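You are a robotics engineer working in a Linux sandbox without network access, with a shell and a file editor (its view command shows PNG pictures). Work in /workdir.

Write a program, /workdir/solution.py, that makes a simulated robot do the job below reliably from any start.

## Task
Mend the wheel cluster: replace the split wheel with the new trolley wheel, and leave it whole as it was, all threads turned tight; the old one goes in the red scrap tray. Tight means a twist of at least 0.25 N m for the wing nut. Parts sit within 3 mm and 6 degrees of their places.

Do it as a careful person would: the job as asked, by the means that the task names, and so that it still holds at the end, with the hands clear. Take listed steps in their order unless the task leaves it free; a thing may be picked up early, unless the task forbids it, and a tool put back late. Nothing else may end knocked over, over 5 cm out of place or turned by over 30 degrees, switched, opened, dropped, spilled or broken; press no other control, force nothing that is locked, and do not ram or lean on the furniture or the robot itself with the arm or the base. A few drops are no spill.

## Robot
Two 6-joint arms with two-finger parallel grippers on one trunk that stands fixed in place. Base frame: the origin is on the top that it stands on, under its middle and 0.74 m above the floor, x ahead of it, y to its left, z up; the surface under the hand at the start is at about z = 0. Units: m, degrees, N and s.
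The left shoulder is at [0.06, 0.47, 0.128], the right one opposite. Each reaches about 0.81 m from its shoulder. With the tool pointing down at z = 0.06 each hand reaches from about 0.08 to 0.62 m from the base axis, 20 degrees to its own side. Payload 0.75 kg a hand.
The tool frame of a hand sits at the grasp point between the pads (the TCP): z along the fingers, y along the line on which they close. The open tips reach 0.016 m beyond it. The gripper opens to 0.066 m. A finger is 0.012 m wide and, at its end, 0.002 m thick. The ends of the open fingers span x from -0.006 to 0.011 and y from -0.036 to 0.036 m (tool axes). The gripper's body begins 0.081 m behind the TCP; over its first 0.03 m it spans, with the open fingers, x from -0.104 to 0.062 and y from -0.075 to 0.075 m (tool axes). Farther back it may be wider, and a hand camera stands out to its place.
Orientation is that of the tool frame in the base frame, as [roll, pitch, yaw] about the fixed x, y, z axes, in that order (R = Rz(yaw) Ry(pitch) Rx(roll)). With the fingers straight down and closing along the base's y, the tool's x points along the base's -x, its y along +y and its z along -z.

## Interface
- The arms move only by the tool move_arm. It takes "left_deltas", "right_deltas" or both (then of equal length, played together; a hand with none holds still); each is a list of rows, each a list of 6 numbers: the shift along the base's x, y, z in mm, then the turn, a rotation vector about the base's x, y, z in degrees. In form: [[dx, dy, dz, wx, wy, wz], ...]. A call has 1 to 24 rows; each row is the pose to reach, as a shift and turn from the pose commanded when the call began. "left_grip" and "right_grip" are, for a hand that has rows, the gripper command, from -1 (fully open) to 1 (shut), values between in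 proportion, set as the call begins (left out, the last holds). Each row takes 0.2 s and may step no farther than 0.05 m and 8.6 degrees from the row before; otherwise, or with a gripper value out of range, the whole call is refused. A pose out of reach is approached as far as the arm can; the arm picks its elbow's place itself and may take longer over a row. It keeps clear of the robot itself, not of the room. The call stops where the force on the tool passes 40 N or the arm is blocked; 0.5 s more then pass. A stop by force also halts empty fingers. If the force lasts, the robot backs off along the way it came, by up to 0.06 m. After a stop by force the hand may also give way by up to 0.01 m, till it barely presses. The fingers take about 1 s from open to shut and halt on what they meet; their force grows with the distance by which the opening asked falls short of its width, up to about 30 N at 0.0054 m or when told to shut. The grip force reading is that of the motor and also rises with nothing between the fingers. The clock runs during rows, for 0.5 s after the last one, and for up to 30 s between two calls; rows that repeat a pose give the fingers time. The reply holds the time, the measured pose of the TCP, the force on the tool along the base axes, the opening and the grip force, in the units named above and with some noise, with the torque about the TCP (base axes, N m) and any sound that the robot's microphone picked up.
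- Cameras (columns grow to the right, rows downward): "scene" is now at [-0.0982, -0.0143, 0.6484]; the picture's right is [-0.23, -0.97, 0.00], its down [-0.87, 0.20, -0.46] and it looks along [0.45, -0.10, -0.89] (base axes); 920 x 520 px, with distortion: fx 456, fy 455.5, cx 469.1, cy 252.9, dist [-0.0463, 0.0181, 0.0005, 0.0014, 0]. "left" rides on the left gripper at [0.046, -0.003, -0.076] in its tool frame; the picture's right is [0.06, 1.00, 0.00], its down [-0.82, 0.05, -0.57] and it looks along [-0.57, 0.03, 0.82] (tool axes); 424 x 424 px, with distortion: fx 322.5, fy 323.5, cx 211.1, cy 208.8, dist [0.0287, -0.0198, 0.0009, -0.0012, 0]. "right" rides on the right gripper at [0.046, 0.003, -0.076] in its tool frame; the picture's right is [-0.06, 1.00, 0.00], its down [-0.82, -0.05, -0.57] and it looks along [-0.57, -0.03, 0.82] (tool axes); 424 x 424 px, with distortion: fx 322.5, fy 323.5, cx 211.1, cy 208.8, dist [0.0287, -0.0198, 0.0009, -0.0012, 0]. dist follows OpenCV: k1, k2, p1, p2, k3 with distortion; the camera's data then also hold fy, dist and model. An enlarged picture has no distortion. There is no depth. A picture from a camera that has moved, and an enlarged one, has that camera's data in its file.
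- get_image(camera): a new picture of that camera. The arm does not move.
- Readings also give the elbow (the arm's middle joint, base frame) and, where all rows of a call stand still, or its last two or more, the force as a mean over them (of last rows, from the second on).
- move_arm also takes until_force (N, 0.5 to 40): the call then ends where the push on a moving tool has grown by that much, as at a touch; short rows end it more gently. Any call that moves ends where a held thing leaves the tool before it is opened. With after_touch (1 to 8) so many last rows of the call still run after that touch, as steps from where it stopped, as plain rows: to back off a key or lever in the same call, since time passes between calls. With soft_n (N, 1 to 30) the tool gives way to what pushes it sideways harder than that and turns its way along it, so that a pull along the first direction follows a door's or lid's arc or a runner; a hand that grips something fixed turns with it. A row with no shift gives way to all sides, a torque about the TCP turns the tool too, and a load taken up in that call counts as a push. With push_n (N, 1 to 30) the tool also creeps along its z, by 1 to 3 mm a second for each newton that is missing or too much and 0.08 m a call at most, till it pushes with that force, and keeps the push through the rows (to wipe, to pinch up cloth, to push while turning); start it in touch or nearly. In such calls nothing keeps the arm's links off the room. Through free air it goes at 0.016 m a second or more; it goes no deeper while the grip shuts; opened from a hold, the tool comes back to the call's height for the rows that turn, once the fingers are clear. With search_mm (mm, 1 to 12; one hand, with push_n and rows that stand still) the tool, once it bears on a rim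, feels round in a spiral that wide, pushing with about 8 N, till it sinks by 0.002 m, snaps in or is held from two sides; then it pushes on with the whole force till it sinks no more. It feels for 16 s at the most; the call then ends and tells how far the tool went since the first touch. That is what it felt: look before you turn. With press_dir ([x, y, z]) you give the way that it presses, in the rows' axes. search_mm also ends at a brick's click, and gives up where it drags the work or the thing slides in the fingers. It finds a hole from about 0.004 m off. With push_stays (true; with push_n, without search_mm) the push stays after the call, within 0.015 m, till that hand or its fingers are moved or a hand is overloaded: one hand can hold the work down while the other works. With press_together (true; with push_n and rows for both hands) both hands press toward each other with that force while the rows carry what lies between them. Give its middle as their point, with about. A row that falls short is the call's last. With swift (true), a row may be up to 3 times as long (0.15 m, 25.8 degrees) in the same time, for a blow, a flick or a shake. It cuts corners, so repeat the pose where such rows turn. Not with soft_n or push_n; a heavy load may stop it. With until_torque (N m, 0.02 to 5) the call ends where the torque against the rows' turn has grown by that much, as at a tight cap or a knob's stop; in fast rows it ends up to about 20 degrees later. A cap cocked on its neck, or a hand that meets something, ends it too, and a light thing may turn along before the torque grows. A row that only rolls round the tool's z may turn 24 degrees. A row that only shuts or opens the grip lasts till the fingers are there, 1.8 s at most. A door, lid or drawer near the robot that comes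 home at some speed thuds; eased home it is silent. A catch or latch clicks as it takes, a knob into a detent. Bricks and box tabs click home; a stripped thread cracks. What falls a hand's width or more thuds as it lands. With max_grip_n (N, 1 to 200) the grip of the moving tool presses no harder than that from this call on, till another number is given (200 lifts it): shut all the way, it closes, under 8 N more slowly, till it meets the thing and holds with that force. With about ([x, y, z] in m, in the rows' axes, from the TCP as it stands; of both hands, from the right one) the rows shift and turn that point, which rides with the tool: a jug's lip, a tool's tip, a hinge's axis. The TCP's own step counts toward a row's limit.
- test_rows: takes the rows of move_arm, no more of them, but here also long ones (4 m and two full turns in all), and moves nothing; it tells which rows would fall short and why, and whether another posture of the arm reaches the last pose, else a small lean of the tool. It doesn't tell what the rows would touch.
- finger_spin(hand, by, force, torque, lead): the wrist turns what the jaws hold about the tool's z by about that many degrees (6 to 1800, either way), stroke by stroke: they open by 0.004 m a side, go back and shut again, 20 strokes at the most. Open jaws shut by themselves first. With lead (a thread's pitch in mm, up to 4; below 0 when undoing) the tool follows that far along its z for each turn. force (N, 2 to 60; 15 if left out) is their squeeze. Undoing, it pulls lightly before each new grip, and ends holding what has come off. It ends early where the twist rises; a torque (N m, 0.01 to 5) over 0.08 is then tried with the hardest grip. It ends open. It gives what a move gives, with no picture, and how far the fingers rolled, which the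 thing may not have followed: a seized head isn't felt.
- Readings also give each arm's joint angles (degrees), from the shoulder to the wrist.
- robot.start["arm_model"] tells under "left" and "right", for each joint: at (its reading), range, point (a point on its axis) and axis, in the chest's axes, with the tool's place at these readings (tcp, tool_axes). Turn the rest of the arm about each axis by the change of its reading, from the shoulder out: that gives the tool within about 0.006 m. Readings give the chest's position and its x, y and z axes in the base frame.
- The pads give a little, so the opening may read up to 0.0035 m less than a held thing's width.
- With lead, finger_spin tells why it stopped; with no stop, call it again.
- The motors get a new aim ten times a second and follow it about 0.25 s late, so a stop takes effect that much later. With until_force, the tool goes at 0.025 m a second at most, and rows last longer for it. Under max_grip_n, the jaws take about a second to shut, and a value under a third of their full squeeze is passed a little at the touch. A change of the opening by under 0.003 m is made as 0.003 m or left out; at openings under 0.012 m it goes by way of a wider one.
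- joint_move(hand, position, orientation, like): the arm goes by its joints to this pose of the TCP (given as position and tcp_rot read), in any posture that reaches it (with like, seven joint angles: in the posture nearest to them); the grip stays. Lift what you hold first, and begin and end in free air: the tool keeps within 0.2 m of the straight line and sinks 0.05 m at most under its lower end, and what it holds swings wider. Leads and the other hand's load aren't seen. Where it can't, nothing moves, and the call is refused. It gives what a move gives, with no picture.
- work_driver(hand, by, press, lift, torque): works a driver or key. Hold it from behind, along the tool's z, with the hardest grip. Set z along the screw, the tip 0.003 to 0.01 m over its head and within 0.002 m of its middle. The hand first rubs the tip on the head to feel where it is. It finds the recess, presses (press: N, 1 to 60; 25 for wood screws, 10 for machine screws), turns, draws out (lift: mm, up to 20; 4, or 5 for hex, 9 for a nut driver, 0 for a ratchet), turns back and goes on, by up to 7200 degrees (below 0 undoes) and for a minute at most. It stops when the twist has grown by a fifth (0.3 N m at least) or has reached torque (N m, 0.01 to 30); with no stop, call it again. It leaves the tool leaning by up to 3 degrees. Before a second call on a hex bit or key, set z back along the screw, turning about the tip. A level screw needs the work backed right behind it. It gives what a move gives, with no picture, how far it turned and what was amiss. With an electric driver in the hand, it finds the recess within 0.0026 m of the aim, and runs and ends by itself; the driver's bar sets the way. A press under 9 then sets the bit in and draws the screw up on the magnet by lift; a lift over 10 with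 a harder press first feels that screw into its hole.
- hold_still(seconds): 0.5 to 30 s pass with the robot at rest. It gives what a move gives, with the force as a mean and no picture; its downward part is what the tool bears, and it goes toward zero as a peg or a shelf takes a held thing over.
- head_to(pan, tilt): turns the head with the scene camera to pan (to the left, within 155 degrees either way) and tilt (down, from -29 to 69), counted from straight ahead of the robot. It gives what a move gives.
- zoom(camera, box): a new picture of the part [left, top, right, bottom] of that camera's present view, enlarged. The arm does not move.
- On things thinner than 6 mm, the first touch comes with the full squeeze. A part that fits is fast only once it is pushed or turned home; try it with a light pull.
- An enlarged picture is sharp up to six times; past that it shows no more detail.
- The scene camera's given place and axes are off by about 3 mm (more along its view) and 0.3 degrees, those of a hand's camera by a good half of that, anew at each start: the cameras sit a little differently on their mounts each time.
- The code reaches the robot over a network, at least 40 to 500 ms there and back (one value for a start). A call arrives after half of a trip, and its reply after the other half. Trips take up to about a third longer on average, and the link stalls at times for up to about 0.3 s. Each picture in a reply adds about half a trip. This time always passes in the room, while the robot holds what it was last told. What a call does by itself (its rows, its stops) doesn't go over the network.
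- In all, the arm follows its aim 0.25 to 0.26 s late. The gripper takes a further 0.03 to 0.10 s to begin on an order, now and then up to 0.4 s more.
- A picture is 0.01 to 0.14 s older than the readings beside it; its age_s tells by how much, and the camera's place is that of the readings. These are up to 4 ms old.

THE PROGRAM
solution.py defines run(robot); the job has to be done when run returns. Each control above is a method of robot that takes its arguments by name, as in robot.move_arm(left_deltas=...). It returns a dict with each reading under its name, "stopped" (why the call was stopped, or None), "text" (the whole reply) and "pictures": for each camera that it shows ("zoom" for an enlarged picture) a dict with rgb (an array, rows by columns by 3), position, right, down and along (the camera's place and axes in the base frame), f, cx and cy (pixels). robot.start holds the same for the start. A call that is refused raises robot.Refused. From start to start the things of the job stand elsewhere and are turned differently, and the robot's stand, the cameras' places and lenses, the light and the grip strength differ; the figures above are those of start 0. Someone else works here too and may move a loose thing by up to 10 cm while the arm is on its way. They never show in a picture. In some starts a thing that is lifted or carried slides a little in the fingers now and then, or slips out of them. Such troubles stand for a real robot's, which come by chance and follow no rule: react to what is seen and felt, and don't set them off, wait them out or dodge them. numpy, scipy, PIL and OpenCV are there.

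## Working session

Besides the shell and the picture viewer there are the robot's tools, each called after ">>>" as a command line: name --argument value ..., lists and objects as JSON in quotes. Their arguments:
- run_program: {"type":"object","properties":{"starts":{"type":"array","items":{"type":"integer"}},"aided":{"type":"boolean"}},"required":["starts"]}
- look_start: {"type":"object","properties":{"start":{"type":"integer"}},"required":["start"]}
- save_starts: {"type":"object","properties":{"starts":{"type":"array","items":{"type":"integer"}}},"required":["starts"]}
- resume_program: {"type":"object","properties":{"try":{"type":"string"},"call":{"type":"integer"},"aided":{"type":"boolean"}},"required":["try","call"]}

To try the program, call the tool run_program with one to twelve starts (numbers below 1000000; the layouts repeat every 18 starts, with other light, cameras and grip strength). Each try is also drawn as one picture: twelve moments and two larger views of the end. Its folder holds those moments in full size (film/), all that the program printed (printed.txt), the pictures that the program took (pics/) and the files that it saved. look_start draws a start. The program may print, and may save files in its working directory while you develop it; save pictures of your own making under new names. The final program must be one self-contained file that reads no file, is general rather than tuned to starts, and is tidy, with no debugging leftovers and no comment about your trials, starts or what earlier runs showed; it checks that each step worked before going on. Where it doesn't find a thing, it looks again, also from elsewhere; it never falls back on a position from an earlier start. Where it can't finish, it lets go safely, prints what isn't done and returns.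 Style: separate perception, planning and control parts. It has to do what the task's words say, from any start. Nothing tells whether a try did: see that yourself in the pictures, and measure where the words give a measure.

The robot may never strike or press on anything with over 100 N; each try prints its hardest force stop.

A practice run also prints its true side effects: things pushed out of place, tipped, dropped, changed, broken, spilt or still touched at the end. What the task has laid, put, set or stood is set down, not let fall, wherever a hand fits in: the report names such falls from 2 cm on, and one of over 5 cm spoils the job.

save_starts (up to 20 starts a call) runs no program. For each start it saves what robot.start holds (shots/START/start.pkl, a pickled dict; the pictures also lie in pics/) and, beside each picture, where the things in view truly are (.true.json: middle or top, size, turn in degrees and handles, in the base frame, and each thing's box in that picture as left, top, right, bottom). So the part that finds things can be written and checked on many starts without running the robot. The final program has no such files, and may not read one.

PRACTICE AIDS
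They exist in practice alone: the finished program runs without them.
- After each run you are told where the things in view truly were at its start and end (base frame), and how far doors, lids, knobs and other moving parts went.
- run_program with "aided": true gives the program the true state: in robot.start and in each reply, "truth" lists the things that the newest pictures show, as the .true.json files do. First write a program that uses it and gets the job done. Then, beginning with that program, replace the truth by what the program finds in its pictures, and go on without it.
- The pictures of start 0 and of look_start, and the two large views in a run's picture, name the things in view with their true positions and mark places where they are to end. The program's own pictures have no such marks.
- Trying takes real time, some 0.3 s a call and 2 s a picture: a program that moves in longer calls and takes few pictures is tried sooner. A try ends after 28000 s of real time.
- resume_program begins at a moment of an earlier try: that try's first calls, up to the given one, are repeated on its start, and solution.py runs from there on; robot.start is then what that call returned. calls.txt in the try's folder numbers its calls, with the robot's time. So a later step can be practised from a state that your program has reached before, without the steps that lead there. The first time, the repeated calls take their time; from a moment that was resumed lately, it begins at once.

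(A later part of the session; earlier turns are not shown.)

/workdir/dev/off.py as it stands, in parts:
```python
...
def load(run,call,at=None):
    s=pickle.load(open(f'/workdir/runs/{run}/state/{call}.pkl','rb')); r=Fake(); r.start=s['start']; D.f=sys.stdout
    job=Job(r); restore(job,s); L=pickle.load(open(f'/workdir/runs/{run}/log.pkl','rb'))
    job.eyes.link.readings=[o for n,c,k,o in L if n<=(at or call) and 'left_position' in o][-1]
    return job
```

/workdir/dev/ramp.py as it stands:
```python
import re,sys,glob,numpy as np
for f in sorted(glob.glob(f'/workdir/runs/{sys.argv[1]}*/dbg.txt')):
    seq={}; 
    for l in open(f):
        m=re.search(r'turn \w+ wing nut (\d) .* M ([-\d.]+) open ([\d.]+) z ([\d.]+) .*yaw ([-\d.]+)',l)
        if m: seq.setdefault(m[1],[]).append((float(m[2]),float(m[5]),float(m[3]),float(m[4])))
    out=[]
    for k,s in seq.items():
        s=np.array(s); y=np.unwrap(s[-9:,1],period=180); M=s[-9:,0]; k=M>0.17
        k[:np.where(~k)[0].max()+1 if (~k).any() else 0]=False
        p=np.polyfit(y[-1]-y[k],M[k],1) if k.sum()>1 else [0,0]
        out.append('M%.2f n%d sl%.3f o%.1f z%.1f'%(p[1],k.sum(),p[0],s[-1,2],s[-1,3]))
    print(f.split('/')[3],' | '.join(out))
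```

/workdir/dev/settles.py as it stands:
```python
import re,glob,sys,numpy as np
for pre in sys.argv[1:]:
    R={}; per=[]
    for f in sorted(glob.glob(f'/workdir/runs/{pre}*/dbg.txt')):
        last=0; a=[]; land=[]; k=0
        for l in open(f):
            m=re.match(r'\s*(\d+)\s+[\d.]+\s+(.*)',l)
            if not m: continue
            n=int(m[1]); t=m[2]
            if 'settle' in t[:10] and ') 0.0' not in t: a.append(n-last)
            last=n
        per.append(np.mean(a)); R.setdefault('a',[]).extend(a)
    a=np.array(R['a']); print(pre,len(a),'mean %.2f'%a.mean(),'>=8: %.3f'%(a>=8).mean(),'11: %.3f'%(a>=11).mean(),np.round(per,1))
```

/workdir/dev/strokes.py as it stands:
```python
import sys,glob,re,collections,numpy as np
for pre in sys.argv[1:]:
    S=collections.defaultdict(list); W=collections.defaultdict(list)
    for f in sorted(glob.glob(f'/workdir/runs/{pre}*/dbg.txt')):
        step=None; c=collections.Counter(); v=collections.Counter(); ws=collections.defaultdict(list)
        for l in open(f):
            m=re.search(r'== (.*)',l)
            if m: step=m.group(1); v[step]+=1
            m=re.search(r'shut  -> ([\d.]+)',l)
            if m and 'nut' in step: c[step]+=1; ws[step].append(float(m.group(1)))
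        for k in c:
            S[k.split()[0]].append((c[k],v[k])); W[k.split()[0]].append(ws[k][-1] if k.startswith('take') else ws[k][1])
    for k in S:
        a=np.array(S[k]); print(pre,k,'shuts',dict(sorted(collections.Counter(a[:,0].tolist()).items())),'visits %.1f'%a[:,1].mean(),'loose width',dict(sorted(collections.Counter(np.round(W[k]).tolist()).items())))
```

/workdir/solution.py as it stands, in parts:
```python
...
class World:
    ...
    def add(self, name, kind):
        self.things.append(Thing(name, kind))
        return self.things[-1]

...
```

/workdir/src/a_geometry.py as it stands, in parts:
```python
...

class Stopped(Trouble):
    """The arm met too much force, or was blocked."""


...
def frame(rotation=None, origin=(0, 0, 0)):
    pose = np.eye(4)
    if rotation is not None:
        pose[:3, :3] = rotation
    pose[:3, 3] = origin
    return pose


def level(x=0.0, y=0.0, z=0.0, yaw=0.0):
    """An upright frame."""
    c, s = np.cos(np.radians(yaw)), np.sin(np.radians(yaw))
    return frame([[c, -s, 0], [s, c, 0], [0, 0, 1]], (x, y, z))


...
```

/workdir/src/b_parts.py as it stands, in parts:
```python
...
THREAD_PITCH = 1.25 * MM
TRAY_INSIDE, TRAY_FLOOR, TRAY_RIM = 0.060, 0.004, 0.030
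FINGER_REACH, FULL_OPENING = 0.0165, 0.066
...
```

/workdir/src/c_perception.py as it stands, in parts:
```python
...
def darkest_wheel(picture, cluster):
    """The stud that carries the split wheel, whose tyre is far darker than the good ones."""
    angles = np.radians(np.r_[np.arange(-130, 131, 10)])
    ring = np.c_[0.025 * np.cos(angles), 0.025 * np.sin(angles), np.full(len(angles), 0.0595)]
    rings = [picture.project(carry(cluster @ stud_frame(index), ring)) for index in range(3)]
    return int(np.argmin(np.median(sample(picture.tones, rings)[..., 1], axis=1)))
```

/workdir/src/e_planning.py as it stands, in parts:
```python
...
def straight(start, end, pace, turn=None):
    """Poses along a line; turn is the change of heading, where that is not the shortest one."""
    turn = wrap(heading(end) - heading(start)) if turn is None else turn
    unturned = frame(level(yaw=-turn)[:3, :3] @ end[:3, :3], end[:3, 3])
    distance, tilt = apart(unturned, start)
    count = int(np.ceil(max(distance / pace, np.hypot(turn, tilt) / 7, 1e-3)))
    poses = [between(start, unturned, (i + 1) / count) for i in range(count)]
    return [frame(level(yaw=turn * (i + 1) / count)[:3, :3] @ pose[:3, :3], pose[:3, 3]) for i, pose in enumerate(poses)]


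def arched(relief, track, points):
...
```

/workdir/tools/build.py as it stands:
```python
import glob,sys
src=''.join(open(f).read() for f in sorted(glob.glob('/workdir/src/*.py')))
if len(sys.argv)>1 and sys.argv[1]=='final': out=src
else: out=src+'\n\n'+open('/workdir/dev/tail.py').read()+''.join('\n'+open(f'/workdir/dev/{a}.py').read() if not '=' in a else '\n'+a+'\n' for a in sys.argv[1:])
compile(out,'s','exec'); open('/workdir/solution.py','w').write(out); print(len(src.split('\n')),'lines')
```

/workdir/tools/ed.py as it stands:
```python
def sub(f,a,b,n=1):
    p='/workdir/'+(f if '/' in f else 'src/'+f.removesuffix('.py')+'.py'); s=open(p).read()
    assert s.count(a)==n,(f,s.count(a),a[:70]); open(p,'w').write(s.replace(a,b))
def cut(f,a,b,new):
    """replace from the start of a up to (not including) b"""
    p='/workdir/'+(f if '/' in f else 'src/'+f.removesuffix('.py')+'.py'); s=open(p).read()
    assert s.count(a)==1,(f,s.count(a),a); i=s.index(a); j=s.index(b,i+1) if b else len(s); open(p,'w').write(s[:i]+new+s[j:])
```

>>> run_program --starts '[2027,2029,2001,2036,2037,2038,2039,2040,2041,2042,2043,2044]' --aided true

```text
start 2027: the program ran to its end; ended at 1709 s after 823 calls; force stops 0; side effects: none; picture: runs/032_start2027/film.png
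truly, at the start (base frame, m): trolley wheel middle [0.32, -0.037, 0.047], turned -90.0 degrees; trolley wheel middle [0.32, 0.067, 0.047], turned -90.0 degrees; trolley wheel middle [0.113, -0.187, 0.014], turned 38.0 degrees; star plate middle [0.275, 0.015, 0.073], turned -90.0 degrees; wing nut middle [0.32, -0.037, 0.075], turned -90.0 degrees; wing nut middle [0.32, 0.067, 0.075], turned -90.0 degrees; wing nut middle [0.23, 0.015, 0.075], turned -90.0 degrees; split wheel middle [0.23, 0.015, 0.047], turned -90.0 degrees; red scrap tray top [0.321, -0.35, 0.004], turned -101.0 degrees; wheel cluster leaflet middle [0.533, -0.009, 0.133], turned -101.0 degrees; scrap tray middle [0.321, -0.35, 0.015], turned -101.0 degrees
truly, at the end (base frame, m): trolley wheel middle [0.32, -0.037, 0.047], turned -90.0 degrees; trolley wheel middle [0.32, 0.067, 0.047], turned -90.0 degrees; trolley wheel middle [0.23, 0.015, 0.047], turned 23.0 degrees; star plate middle [0.275, 0.015, 0.072], turned -90.0 degrees; wing nut middle [0.32, -0.037, 0.075], turned 33.0 degrees; wing nut middle [0.32, 0.067, 0.075], turned -95.0 degrees; wing nut middle [0.23, 0.015, 0.075], turned -131.0 degrees; split wheel middle [0.323, -0.35, 0.018], turned -132.0 degrees; red scrap tray top [0.321, -0.35, 0.004], turned -101.0 degrees; scrap tray middle [0.321, -0.35, 0.015], turned -101.0 degrees; small parcel middle [0.305, 0.78, 0.027], turned -93.0 degrees; small parcel middle [0.155, 0.78, 0.016], turned 88.0 degrees
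11 done; wing nut 2: it is not where it was

start 2029: the program ran to its end; ended at 1500 s after 804 calls; force stops 0; side effects: none; picture: runs/032_start2029/film.png
truly, at the start (base frame, m): trolley wheel middle [0.27, 0.013, 0.047], turned -90.0 degrees; trolley wheel middle [0.27, 0.117, 0.047], turned -90.0 degrees; trolley wheel middle [0.259, -0.093, 0.014], turned -40.0 degrees; star plate middle [0.225, 0.065, 0.073], turned -90.0 degrees; wing nut middle [0.27, 0.013, 0.075], turned -90.0 degrees; wing nut middle [0.27, 0.117, 0.075], turned -90.0 degrees; wing nut middle [0.18, 0.065, 0.075], turned -90.0 degrees; split wheel middle [0.18, 0.065, 0.047], turned -90.0 degrees; red scrap tray top [0.272, -0.3, 0.004], turned -96.0 degrees; wheel cluster leaflet middle [0.499, 0.005, 0.133], turned -93.0 degrees; scrap tray middle [0.272, -0.3, 0.015], turned -96.0 degrees
truly, at the end (base frame, m): trolley wheel middle [0.27, 0.013, 0.047], turned -90.0 degrees; trolley wheel middle [0.27, 0.117, 0.047], turned -90.0 degrees; trolley wheel middle [0.18, 0.065, 0.047], turned -40.0 degrees; star plate middle [0.225, 0.066, 0.072], turned -90.0 degrees; wing nut middle [0.27, 0.013, 0.075], turned -73.0 degrees; wing nut middle [0.27, 0.117, 0.075], turned 77.0 degrees; wing nut middle [0.18, 0.065, 0.075], turned -101.0 degrees; split wheel middle [0.273, -0.302, 0.018], turned -135.0 degrees; red scrap tray top [0.272, -0.3, 0.004], turned -96.0 degrees; scrap tray middle [0.272, -0.3, 0.015], turned -96.0 degrees
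11 done;

start 2001: the program ran to its end; ended at 1546 s after 763 calls; force stops 0; side effects: none; picture: runs/032_start2001/film.png
truly, at the start (base frame, m): trolley wheel middle [0.27, 0.013, 0.047], turned -90.0 degrees; trolley wheel middle [0.27, 0.117, 0.047], turned -90.0 degrees; trolley wheel middle [0.153, -0.103, 0.014], turned 59.0 degrees; star plate middle [0.225, 0.065, 0.073], turned -90.0 degrees; wing nut middle [0.27, 0.013, 0.075], turned -90.0 degrees; wing nut middle [0.27, 0.117, 0.075], turned -90.0 degrees; wing nut middle [0.18, 0.065, 0.075], turned -90.0 degrees; split wheel middle [0.18, 0.065, 0.047], turned -90.0 degrees; red scrap tray top [0.314, -0.264, 0.004], turned -107.0 degrees; wheel cluster leaflet middle [0.461, 0.19, 0.133], turned -75.0 degrees; scrap tray middle [0.314, -0.264, 0.015], turned -107.0 degrees
truly, at the end (base frame, m): trolley wheel middle [0.27, 0.013, 0.047], turned -90.0 degrees; trolley wheel middle [0.27, 0.117, 0.047], turned -90.0 degrees; trolley wheel middle [0.18, 0.064, 0.047], turned 59.0 degrees; star plate middle [0.225, 0.066, 0.072], turned -90.0 degrees; wing nut middle [0.27, 0.013, 0.075], turned 35.0 degrees; wing nut middle [0.27, 0.117, 0.075], turned -87.0 degrees; wing nut middle [0.18, 0.065, 0.075], turned -102.0 degrees; split wheel middle [0.314, -0.265, 0.018], turned -119.0 degrees; red scrap tray top [0.314, -0.264, 0.004], turned -107.0 degrees; scrap tray middle [0.314, -0.264, 0.015], turned -107.0 degrees; wheel cluster leaflet middle [0.461, 0.19, 0.133], turned -75.0 degrees
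11 done;

start 2036: the program ran to its end; ended at 1458 s after 768 calls; force stops 0; side effects: none; picture: runs/032_start2036/film.png
truly, at the start (base frame, m): trolley wheel middle [0.27, 0.013, 0.047], turned -90.0 degrees; trolley wheel middle [0.27, 0.117, 0.047], turned -90.0 degrees; trolley wheel middle [0.095, -0.04, 0.014], turned -9.0 degrees; star plate middle [0.225, 0.065, 0.073], turned -90.0 degrees; wing nut middle [0.27, 0.013, 0.075], turned -90.0 degrees; wing nut middle [0.27, 0.117, 0.075], turned -90.0 degrees; wing nut middle [0.18, 0.065, 0.075], turned -90.0 degrees; split wheel middle [0.18, 0.065, 0.047], turned -90.0 degrees; red scrap tray top [0.253, -0.275, 0.004], turned 47.0 degrees; wheel cluster leaflet middle [0.471, 0.016, 0.133], turned -86.0 degrees; scrap tray middle [0.253, -0.275, 0.015], turned 47.0 degrees
truly, at the end (base frame, m): trolley wheel middle [0.27, 0.013, 0.047], turned -90.0 degrees; trolley wheel middle [0.27, 0.117, 0.047], turned -90.0 degrees; trolley wheel middle [0.18, 0.065, 0.047], turned 6.0 degrees; star plate middle [0.225, 0.066, 0.072], turned -90.0 degrees; wing nut middle [0.27, 0.013, 0.075], turned -116.0 degrees; wing nut middle [0.27, 0.117, 0.075], turned -85.0 degrees; wing nut middle [0.18, 0.065, 0.075], turned -102.0 degrees; split wheel middle [0.252, -0.278, 0.018], turned -120.0 degrees; red scrap tray top [0.254, -0.275, 0.004], turned 47.0 degrees; scrap tray middle [0.254, -0.275, 0.015], turned 47.0 degrees; small parcel middle [0.255, 0.83, 0.027], turned -93.0 degrees
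11 done;

start 2037: the program ran to its end; ended at 1446 s after 738 calls; force stops 0; side effects: none; picture: runs/032_start2037/film.png
truly, at the start (base frame, m): trolley wheel middle [0.27, 0.013, 0.047], turned -90.0 degrees; trolley wheel middle [0.27, 0.117, 0.047], turned -90.0 degrees; trolley wheel middle [0.153, -0.103, 0.014], turned 59.0 degrees; star plate middle [0.225, 0.065, 0.073], turned -90.0 degrees; wing nut middle [0.27, 0.013, 0.075], turned -90.0 degrees; wing nut middle [0.27, 0.117, 0.075], turned -90.0 degrees; wing nut middle [0.18, 0.065, 0.075], turned -90.0 degrees; split wheel middle [0.18, 0.065, 0.047], turned -90.0 degrees; red scrap tray top [0.314, -0.264, 0.004], turned -107.0 degrees; wheel cluster leaflet middle [0.461, 0.19, 0.133], turned -75.0 degrees; scrap tray middle [0.314, -0.264, 0.015], turned -107.0 degrees
truly, at the end (base frame, m): trolley wheel middle [0.27, 0.013, 0.047], turned -90.0 degrees; trolley wheel middle [0.27, 0.117, 0.047], turned -90.0 degrees; trolley wheel middle [0.18, 0.065, 0.047], turned 44.0 degrees; star plate middle [0.225, 0.066, 0.072], turned -90.0 degrees; wing nut middle [0.27, 0.013, 0.075], turned 23.0 degrees; wing nut middle [0.27, 0.117, 0.075], turned -88.0 degrees; wing nut middle [0.18, 0.065, 0.075], turned -118.0 degrees; split wheel middle [0.315, -0.265, 0.018], turned -119.0 degrees; red scrap tray top [0.314, -0.264, 0.004], turned -107.0 degrees; scrap tray middle [0.314, -0.264, 0.015], turned -107.0 degrees; wheel cluster leaflet middle [0.461, 0.19, 0.133], turned -75.0 degrees
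11 done;

start 2038: the program ran to its end; ended at 1446 s after 781 calls; force stops 0; side effects: none; picture: runs/032_start2038/film.png
truly, at the start (base frame, m): trolley wheel middle [0.27, 0.013, 0.047], turned -90.0 degrees; trolley wheel middle [0.27, 0.117, 0.047], turned -90.0 degrees; trolley wheel middle [0.105, 0.011, 0.014], turned 21.0 degrees; star plate middle [0.225, 0.065, 0.073], turned -90.0 degrees; wing nut middle [0.27, 0.013, 0.075], turned -90.0 degrees; wing nut middle [0.27, 0.117, 0.075], turned -90.0 degrees; wing nut middle [0.18, 0.065, 0.075], turned -90.0 degrees; split wheel middle [0.18, 0.065, 0.047], turned -90.0 degrees; red scrap tray top [0.3, -0.268, 0.004], turned -113.0 degrees; wheel cluster leaflet middle [0.465, 0.1, 0.133], turned -76.0 degrees; scrap tray middle [0.3, -0.268, 0.015], turned -113.0 degrees
truly, at the end (base frame, m): trolley wheel middle [0.27, 0.013, 0.047], turned -90.0 degrees; trolley wheel middle [0.27, 0.117, 0.047], turned -90.0 degrees; trolley wheel middle [0.18, 0.065, 0.047], turned 37.0 degrees; star plate middle [0.226, 0.065, 0.072], turned -90.0 degrees; wing nut middle [0.27, 0.013, 0.075], turned -114.0 degrees; wing nut middle [0.27, 0.117, 0.075], turned -87.0 degrees; wing nut middle [0.18, 0.065, 0.075], turned -103.0 degrees; split wheel middle [0.301, -0.269, 0.018], turned -119.0 degrees; red scrap tray top [0.3, -0.268, 0.004], turned -113.0 degrees; scrap tray middle [0.3, -0.268, 0.015], turned -113.0 degrees
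11 done;

start 2039: the program ran to its end; ended at 1648 s after 789 calls; force stops 0; side effects: none; picture: runs/032_start2039/film.png
truly, at the start (base frame, m): trolley wheel middle [0.27, 0.013, 0.047], turned -90.0 degrees; trolley wheel middle [0.27, 0.117, 0.047], turned -90.0 degrees; trolley wheel middle [0.294, -0.148, 0.014], turned 174.0 degrees; star plate middle [0.225, 0.065, 0.073], turned -90.0 degrees; wing nut middle [0.27, 0.013, 0.075], turned -90.0 degrees; wing nut middle [0.27, 0.117, 0.075], turned -90.0 degrees; wing nut middle [0.18, 0.065, 0.075], turned -90.0 degrees; split wheel middle [0.18, 0.065, 0.047], turned -90.0 degrees; red scrap tray top [0.239, -0.31, 0.004], turned -115.0 degrees; wheel cluster leaflet middle [0.5, 0.01, 0.133], turned -94.0 degrees; scrap tray middle [0.239, -0.31, 0.015], turned -115.0 degrees
truly, at the end (base frame, m): trolley wheel middle [0.27, 0.013, 0.047], turned -90.0 degrees; trolley wheel middle [0.27, 0.117, 0.047], turned -90.0 degrees; trolley wheel middle [0.18, 0.064, 0.047], turned -156.0 degrees; star plate middle [0.225, 0.065, 0.072], turned -90.0 degrees; wing nut middle [0.27, 0.013, 0.075], turned -100.0 degrees; wing nut middle [0.27, 0.117, 0.075], turned 2.0 degrees; wing nut middle [0.18, 0.065, 0.075], turned -120.0 degrees; split wheel middle [0.247, -0.382, 0.018], turned -104.0 degrees; red scrap tray top [0.248, -0.384, 0.004], turned -118.0 degrees; scrap tray middle [0.248, -0.384, 0.015], turned -118.0 degrees
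11 done; split wheel: the scrap tray had to be sought again

start 2040: the program ran to its end; ended at 1563 s after 811 calls; force stops 0; side effects: none; picture: runs/032_start2040/film.png
truly, at the start (base frame, m): trolley wheel middle [0.27, 0.013, 0.047], turned -90.0 degrees; trolley wheel middle [0.27, 0.117, 0.047], turned -90.0 degrees; trolley wheel middle [0.185, -0.141, 0.014], turned 123.0 degrees; star plate middle [0.225, 0.065, 0.073], turned -90.0 degrees; wing nut middle [0.27, 0.013, 0.075], turned -90.0 degrees; wing nut middle [0.27, 0.117, 0.075], turned -90.0 degrees; wing nut middle [0.18, 0.065, 0.075], turned -90.0 degrees; split wheel middle [0.18, 0.065, 0.047], turned -90.0 degrees; red scrap tray top [0.304, -0.303, 0.004], turned -90.0 degrees; scrap tray middle [0.304, -0.303, 0.015], turned -90.0 degrees; wheel cluster leaflet middle [0.561, 0.029, 0.133], turned -89.0 degrees
truly, at the end (base frame, m): trolley wheel middle [0.27, 0.013, 0.047], turned -90.0 degrees; trolley wheel middle [0.27, 0.117, 0.047], turned -90.0 degrees; trolley wheel middle [0.18, 0.064, 0.047], turned 123.0 degrees; star plate middle [0.225, 0.066, 0.072], turned -90.0 degrees; wing nut middle [0.27, 0.013, 0.075], turned 82.0 degrees; wing nut middle [0.27, 0.117, 0.075], turned -81.0 degrees; wing nut middle [0.18, 0.065, 0.075], turned -116.0 degrees; split wheel middle [0.305, -0.304, 0.018], turned -135.0 degrees; red scrap tray top [0.304, -0.303, 0.004], turned -90.0 degrees; scrap tray middle [0.304, -0.303, 0.015], turned -90.0 degrees
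11 done;

start 2041: the program ran to its end; ended at 1521 s after 749 calls; force stops 0; side effects: none; picture: runs/032_start2041/film.png
truly, at the start (base frame, m): trolley wheel middle [0.27, 0.013, 0.047], turned -90.0 degrees; trolley wheel middle [0.27, 0.117, 0.047], turned -90.0 degrees; trolley wheel middle [0.151, -0.101, 0.014], turned -89.0 degrees; star plate middle [0.225, 0.065, 0.073], turned -90.0 degrees; wing nut middle [0.27, 0.013, 0.075], turned -90.0 degrees; wing nut middle [0.27, 0.117, 0.075], turned -90.0 degrees; wing nut middle [0.18, 0.065, 0.075], turned -90.0 degrees; split wheel middle [0.18, 0.065, 0.047], turned -90.0 degrees; red scrap tray top [0.184, -0.282, 0.004], turned -99.0 degrees; wheel cluster leaflet middle [0.499, -0.036, 0.133], turned -109.0 degrees; scrap tray middle [0.184, -0.282, 0.015], turned -99.0 degrees
truly, at the end (base frame, m): trolley wheel middle [0.27, 0.013, 0.047], turned -90.0 degrees; trolley wheel middle [0.27, 0.117, 0.047], turned -90.0 degrees; trolley wheel middle [0.18, 0.065, 0.047], turned -75.0 degrees; star plate middle [0.225, 0.065, 0.072], turned -90.0 degrees; wing nut middle [0.27, 0.013, 0.075], turned 64.0 degrees; wing nut middle [0.27, 0.117, 0.075], turned -88.0 degrees; wing nut middle [0.18, 0.065, 0.075], turned -104.0 degrees; split wheel middle [0.183, -0.283, 0.018], turned -105.0 degrees; red scrap tray top [0.184, -0.281, 0.004], turned -99.0 degrees; scrap tray middle [0.184, -0.281, 0.015], turned -99.0 degrees
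11 done;

start 2042: the program ran to its end; ended at 1672 s after 794 calls; force stops 0; side effects: none; picture: runs/032_start2042/film.png
truly, at the start (base frame, m): trolley wheel middle [0.27, 0.013, 0.047], turned -90.0 degrees; trolley wheel middle [0.27, 0.117, 0.047], turned -90.0 degrees; trolley wheel middle [0.12, 0.086, 0.014], turned -116.0 degrees; star plate middle [0.225, 0.065, 0.073], turned -90.0 degrees; wing nut middle [0.27, 0.013, 0.075], turned -90.0 degrees; wing nut middle [0.27, 0.117, 0.075], turned -90.0 degrees; wing nut middle [0.18, 0.065, 0.075], turned -90.0 degrees; split wheel middle [0.18, 0.065, 0.047], turned -90.0 degrees; red scrap tray top [0.112, -0.21, 0.004], turned -66.0 degrees; wheel cluster leaflet middle [0.493, 0.082, 0.133], turned -107.0 degrees; scrap tray middle [0.112, -0.21, 0.015], turned -66.0 degrees
truly, at the end (base frame, m): trolley wheel middle [0.27, 0.013, 0.047], turned -90.0 degrees; trolley wheel middle [0.27, 0.117, 0.047], turned -90.0 degrees; trolley wheel middle [0.18, 0.065, 0.047], turned -103.0 degrees; star plate middle [0.225, 0.064, 0.072], turned -90.0 degrees; wing nut middle [0.27, 0.013, 0.075], turned -86.0 degrees; wing nut middle [0.27, 0.117, 0.075], turned 64.0 degrees; wing nut middle [0.18, 0.065, 0.075], turned -98.0 degrees; split wheel middle [0.113, -0.21, 0.018], turned -90.0 degrees; red scrap tray top [0.113, -0.209, 0.004], turned -66.0 degrees; scrap tray middle [0.113, -0.209, 0.015], turned -66.0 degrees
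11 done;

start 2043: the program ran to its end; ended at 1523 s after 736 calls; force stops 0; side effects: none; picture: runs/032_start2043/film.png
truly, at the start (base frame, m): trolley wheel middle [0.27, 0.013, 0.047], turned -90.0 degrees; trolley wheel middle [0.27, 0.117, 0.047], turned -90.0 degrees; trolley wheel middle [0.296, -0.1, 0.014], turned 124.0 degrees; star plate middle [0.225, 0.065, 0.073], turned -90.0 degrees; wing nut middle [0.27, 0.013, 0.075], turned -90.0 degrees; wing nut middle [0.27, 0.117, 0.075], turned -90.0 degrees; wing nut middle [0.18, 0.065, 0.075], turned -90.0 degrees; split wheel middle [0.18, 0.065, 0.047], turned -90.0 degrees; red scrap tray top [0.146, -0.235, 0.004], turned -116.0 degrees; scrap tray middle [0.146, -0.235, 0.015], turned -116.0 degrees; wheel cluster leaflet middle [0.581, -0.043, 0.133], turned -91.0 degrees
truly, at the end (base frame, m): trolley wheel middle [0.27, 0.013, 0.047], turned -90.0 degrees; trolley wheel middle [0.27, 0.117, 0.047], turned -90.0 degrees; trolley wheel middle [0.18, 0.065, 0.047], turned 158.0 degrees; star plate middle [0.224, 0.066, 0.072], turned -90.0 degrees; wing nut middle [0.27, 0.013, 0.075], turned -98.0 degrees; wing nut middle [0.27, 0.117, 0.075], turned -102.0 degrees; wing nut middle [0.18, 0.065, 0.075], turned -108.0 degrees; split wheel middle [0.148, -0.235, 0.018], turned -84.0 degrees; red scrap tray top [0.147, -0.234, 0.004], turned -116.0 degrees; scrap tray middle [0.147, -0.234, 0.015], turned -116.0 degrees
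11 done;

start 2044: the program ran to its end; ended at 1488 s after 744 calls; force stops 0; side effects: none; picture: runs/032_start2044/film.png
truly, at the start (base frame, m): trolley wheel middle [0.27, 0.013, 0.047], turned -90.0 degrees; trolley wheel middle [0.27, 0.117, 0.047], turned -90.0 degrees; trolley wheel middle [0.062, 0.105, 0.014], turned 7.0 degrees; star plate middle [0.225, 0.065, 0.073], turned -90.0 degrees; wing nut middle [0.27, 0.013, 0.075], turned -90.0 degrees; wing nut middle [0.27, 0.117, 0.075], turned -90.0 degrees; wing nut middle [0.18, 0.065, 0.075], turned -90.0 degrees; split wheel middle [0.18, 0.065, 0.047], turned -90.0 degrees; red scrap tray top [0.177, -0.153, 0.004], turned -77.0 degrees; wheel cluster leaflet middle [0.459, 0.019, 0.133], turned -89.0 degrees; scrap tray middle [0.177, -0.153, 0.015], turned -77.0 degrees
truly, at the end (base frame, m): trolley wheel middle [0.27, 0.013, 0.047], turned -90.0 degrees; trolley wheel middle [0.27, 0.117, 0.047], turned -90.0 degrees; trolley wheel middle [0.18, 0.065, 0.047], turned 22.0 degrees; star plate middle [0.225, 0.064, 0.072], turned -90.0 degrees; wing nut middle [0.27, 0.013, 0.075], turned -83.0 degrees; wing nut middle [0.27, 0.117, 0.075], turned -15.0 degrees; wing nut middle [0.18, 0.065, 0.075], turned -103.0 degrees; split wheel middle [0.179, -0.154, 0.018], turned -90.0 degrees; red scrap tray top [0.177, -0.153, 0.004], turned -77.0 degrees; scrap tray middle [0.177, -0.153, 0.015], turned -77.0 degrees
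11 done;
```

```bash
cd /workdir; cp -r src bak/src_032; python3 dev/ramp.py 032 2>/dev/null| cut -c1-130; python3 dev/strokes.py 032; python3 dev/settles.py 032; ls view pics | head -60 | tr '\n' ' '; ls runs | head -20 | tr '\n' ' '; ls runs/002*/pics | head -30 | tr '\n' ' '
```

```text
032_start2001 M0.53 n5 sl0.022 o34.7 z83.8 | M0.55 n5 sl0.022 o34.6 z83.9 | M0.54 n6 sl0.018 o34.8 z83.3
032_start2027 M0.52 n6 sl0.018 o35.0 z83.8 | M0.52 n7 sl0.017 o34.8 z83.4 | M0.54 n6 sl0.016 o34.8 z83.3
032_start2029 M0.54 n5 sl0.021 o34.8 z84.1 | M0.52 n5 sl0.021 o34.8 z84.1 | M0.42 n7 sl0.013 o36.0 z84.7
032_start2036 M0.53 n5 sl0.022 o34.8 z83.6 | M0.51 n5 sl0.018 o35.0 z84.3 | M0.57 n7 sl0.019 o35.0 z82.9
032_start2037 M0.53 n6 sl0.018 o34.9 z83.8 | M0.53 n5 sl0.024 o34.9 z84.0 | M0.41 n8 sl0.010 o36.0 z84.1
032_start2038 M0.51 n5 sl0.018 o35.0 z84.0 | M0.52 n7 sl0.017 o34.8 z83.3 | M0.52 n4 sl0.025 o34.7 z83.5
032_start2039 M0.56 n6 sl0.020 o34.7 z83.2 | M0.53 n5 sl0.020 o34.7 z83.8 | M0.53 n4 sl0.026 o35.0 z82.9
032_start2040 M0.54 n5 sl0.022 o34.8 z84.2 | M0.53 n4 sl0.026 o34.5 z83.5 | M0.41 n8 sl0.009 o36.0 z84.8
032_start2041 M0.54 n6 sl0.020 o34.8 z83.6 | M0.53 n5 sl0.025 o34.6 z83.2 | M0.52 n6 sl0.019 o34.8 z83.8
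032_start2042 M0.52 n6 sl0.015 o35.1 z83.4 | M0.52 n5 sl0.021 o34.9 z83.7 | M0.55 n5 sl0.025 o35.1 z83.8
032_start2043 M0.52 n9 sl0.012 o34.7 z83.9 | M0.51 n5 sl0.021 o34.7 z83.9 | M0.44 n6 sl0.018 o35.9 z85.0
032_start2044 M0.54 n5 sl0.022 o34.8 z84.2 | M0.52 n6 sl0.016 o34.8 z83.7 | M0.54 n5 sl0.023 o34.8 z84.4
032 take shuts {13: 34, 14: 2} visits 4.9 loose width {34.0: 14, 35.0: 21, 36.0: 1}
032 tighten shuts {14: 33, 15: 3} visits 5.9 loose width {34.0: 18, 35.0: 18}
032 400 mean 2.80 >=8: 0.015 11: 0.000 [3.1 3.1 2.8 2.8 1.9 2.9 3.  3.4 2.3 3.3 2.  3. ]
pics:  view: a.png clut.png fing.png m.png m1.png m2.jpg m2.png relief.png rest.png rest2.png 002_start0 003_start6 004_start6 005_start6 006_start6 007_start6 008_start6 009_start6 010_start6 011_start108 011_start109 011_start110 011_start111 011_start112 011_start113 011_start114 011_start115 011_start116 011_start117 011_start118 000_left.json 000_left.png 000_right.json 000_right.png 000_scene.json 000_scene.png 001_zoom.json 001_zoom.png 002_zoom.json 002_zoom.png 003_zoom.json 003_zoom.png 006_scene.json 006_scene.png 007_zoom.json 007_zoom.png 
```

```bash
cd /workdir && for r in 2029 2037 2040 2043; do grep ' turn ' runs/032_start$r/dbg.txt | tail -9 | sed 's/.*M \([-0-9.]*\) open \([0-9.]*\).*yaw \([-0-9.]*\).*/\1,\2,\3/' | tr '\n' ' '; echo; done; python3 - <<'EOF'
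import cv2,numpy as np,glob
fs=sorted(glob.glob('runs/002_start0/pics/*zoom.png')); print(fs)
ims=[cv2.resize(cv2.imread(f),None,fx=1,fy=1) for f in fs]; print([i.shape for i in ims])
ims=[cv2.resize(i,(int(i.shape[1]*330/i.shape[0]),330)) for i in ims]; cv2.imwrite('view/a.png',np.hstack(ims))
EOF
```

```text
0.07,35.8,-38.0 0.14,35.6,-52.0 0.23,35.6,-60.0 0.40,36.4,-69.0 0.40,36.2,-70.0 0.42,36.2,-71.0 0.46,36.2,-72.0 0.37,36.0,-72.0 0.34,36.0,-73.0 
0.09,36.4,50.0 0.27,36.4,36.0 0.37,36.4,29.0 0.42,36.4,26.0 0.41,36.4,26.0 0.38,36.4,25.0 0.42,36.4,24.0 0.44,36.4,23.0 0.33,36.0,23.0 
0.09,36.4,107.0 0.27,36.4,95.0 0.42,36.4,88.0 0.34,36.4,86.0 0.43,36.4,84.0 0.41,36.4,84.0 0.48,36.4,83.0 0.39,36.2,82.0 0.32,36.0,82.0 
0.06,35.9,-51.0 0.09,35.5,-60.0 0.09,36.3,-74.0 0.24,36.3,-87.0 0.39,36.3,-95.0 0.39,36.3,-96.0 0.42,36.3,-97.0 0.49,36.3,-98.0 0.38,35.9,-98.0 
['runs/002_start0/pics/001_zoom.png', 'runs/002_start0/pics/002_zoom.png', 'runs/002_start0/pics/003_zoom.png', 'runs/002_start0/pics/007_zoom.png']
[(518, 920, 3), (518, 920, 3), (518, 920, 3), (518, 920, 3)]
```

View /workdir/view/a.png

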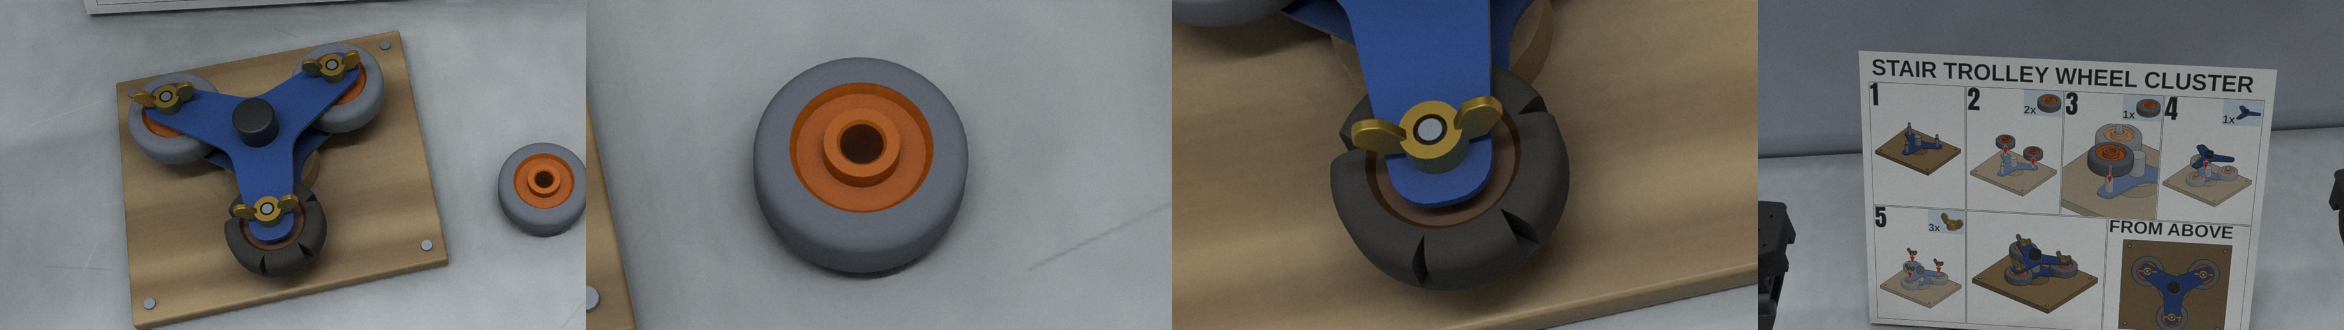

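```bash
cd /workdir && python3 tools/build.py final && awk 'length>120{print FILENAME": "FNR": "length}' solution.py; python3 -m pyflakes solution.py 2>&1 | head; python3 - <<'EOF'
import ast,re,collections
s=open('/workdir/solution.py').read(); t=ast.parse(s)
defs=set()
for n in ast.walk(t):
    if isinstance(n,(ast.FunctionDef,ast.ClassDef)): defs.add(n.name)
    if isinstance(n,ast.Name) and isinstance(n.ctx,ast.Store) and n.id.isupper(): defs.add(n.id)
    if isinstance(n,ast.Attribute) and isinstance(n.ctx,ast.Store): defs.add(n.attr)
    if isinstance(n,ast.alias): defs.add((n.asname or n.name).split('.')[0])
print([d for d in defs if len(re.findall(r'\b'+d+r'\b',s))<2])
for f in ast.walk(t):
    if isinstance(f,ast.FunctionDef):
        st={n.id for n in ast.walk(f) if isinstance(n,ast.Name) and isinstance(n.ctx,ast.Store)}|{a.arg for a in f.args.args}
        ld={n.id for n in ast.walk(f) if isinstance(n,ast.Name) and isinstance(n.ctx,ast.Load)}
        u=st-ld-{'_','self'}
        if u: print(f.name,u)
EOF
grep -n -i 'start [0-9]\|trial\|debug\|truth\|open(\|TODO\|earlier run' solution.py; sed -n 1,60p src/d_arm_model.py
```

```text
1910 lines
solution.py: 1018: 121
python3.13: No module named pyflakes
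['run', 'TRAY_RIM']


# ======================================================================= arm model

class Chain:
    """The nominal kinematics of an arm: the poses that its readings and commands speak of.

    The arms are mirror images; joints are counted here so that they turn alike in both.
    """

    def __init__(self, start, hand):
        model = start["arm_model"][hand]
        self.used = [i for i, (low, high) in enumerate(model["range"]) if low < high]
        self.senses = np.array([1, 1, 1, 1, 1, 1] if hand == "left" else [-1, 1, 1, -1, 1, -1])
        chest = frame(np.transpose(start["chest axes"]), start["chest position"])
        self.rest = self.counted(model["at"])
        self.limits = np.sort(np.array(model["range"])[self.used] * self.senses[:, None])
        self.points = carry(chest, np.array(model["point"])[self.used])
        axes = np.array(model["axis"])[self.used] @ chest[:3, :3].T * self.senses[:, None]
        self.axes = axes / norm(axes, axis=1, keepdims=True)
        tool_axes = Rotation.from_matrix(np.transpose(model["tool_axes"])).as_matrix()
        self.tool = chest @ frame(tool_axes, model["tcp"])
        self.shoulder = self.points[1]
        upper, fore = self.points[2] - self.points[1], self.points[4] - self.points[2]
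        self.straight_elbow = self.rest[2] - np.degrees(np.arccos(upper @ fore / norm(upper) / norm(fore)))

    def counted(self, readings):
        return np.array(readings)[self.used] * self.senses

    def links(self, joints):
        """The tool's pose, and a point on each joint's axis and its direction."""
        pose, points, axes = np.eye(4), [], []
        for point, axis, turn in zip(self.points, self.axes, np.radians(joints - self.rest)):
            points.append(carry(pose, point))
            axes.append(pose[:3, :3] @ axis)
            rotation = rotation_by(axis * turn)
            pose = pose @ frame(rotation, point - rotation @ point)
        return pose @ self.tool, np.array(points), np.array(axes)

    def pose(self, joints):
        return self.links(joints)[0]

    def jacobian(self, joints):
        pose, points, axes = self.links(joints)
        return np.vstack([np.cross(axes, pose[:3, 3] - points).T, axes.T])

    def levers(self, joints):
        """How far the weight of the arm hangs out from the shoulder and from the elbow."""
        _, points, _ = self.links(joints)
        upper, fore = points[2] - points[1], points[4] - points[2]
        outward = (upper + fore)[:2] / norm((upper + fore)[:2])
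        return np.array([1.7 * upper[:2] @ outward + fore[:2] @ outward, fore[:2] @ outward])

    def solve(self, goal, joints, forward=None):
        """The joints near the given ones that put the tool at goal, or as near as it gets."""
        joints = np.array(joints, float)
        for _ in range(25):
            error = gap(goal, (forward or self.pose)(joints))
            if norm(error) < 2e-5:
                break
```

```bash
cd /workdir && cat > /tmp/e.py <<'EOF'
exec(open('/workdir/tools/ed.py').read())
sub('b_parts','TRAY_INSIDE, TRAY_FLOOR, TRAY_RIM = 0.060, 0.004, 0.030','TRAY_INSIDE, TRAY_FLOOR = 0.060, 0.004')
sub('e_planning','''    return [frame(level(yaw=turn * (i + 1) / count)[:3, :3] @ pose[:3, :3], pose[:3, 3]) for i, pose in enumerate(poses)]
''','''    return [frame(level(yaw=turn * (i + 1) / count)[:3, :3] @ pose[:3, :3], pose[:3, 3])
            for i, pose in enumerate(poses)]
''')
sub('c_perception','np.radians(np.r_[np.arange(-130, 131, 10)])','np.radians(np.arange(-130, 131, 10))')
sub('a_geometry','''class Stopped(Trouble):
    """The arm met too much force, or was blocked."""''','''class Stopped(Trouble):
    """The arm met too much force, was blocked, or lost its load."""''')
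EOF
python3 /tmp/e.py && python3 tools/build.py
```

```text
1911 lines
```

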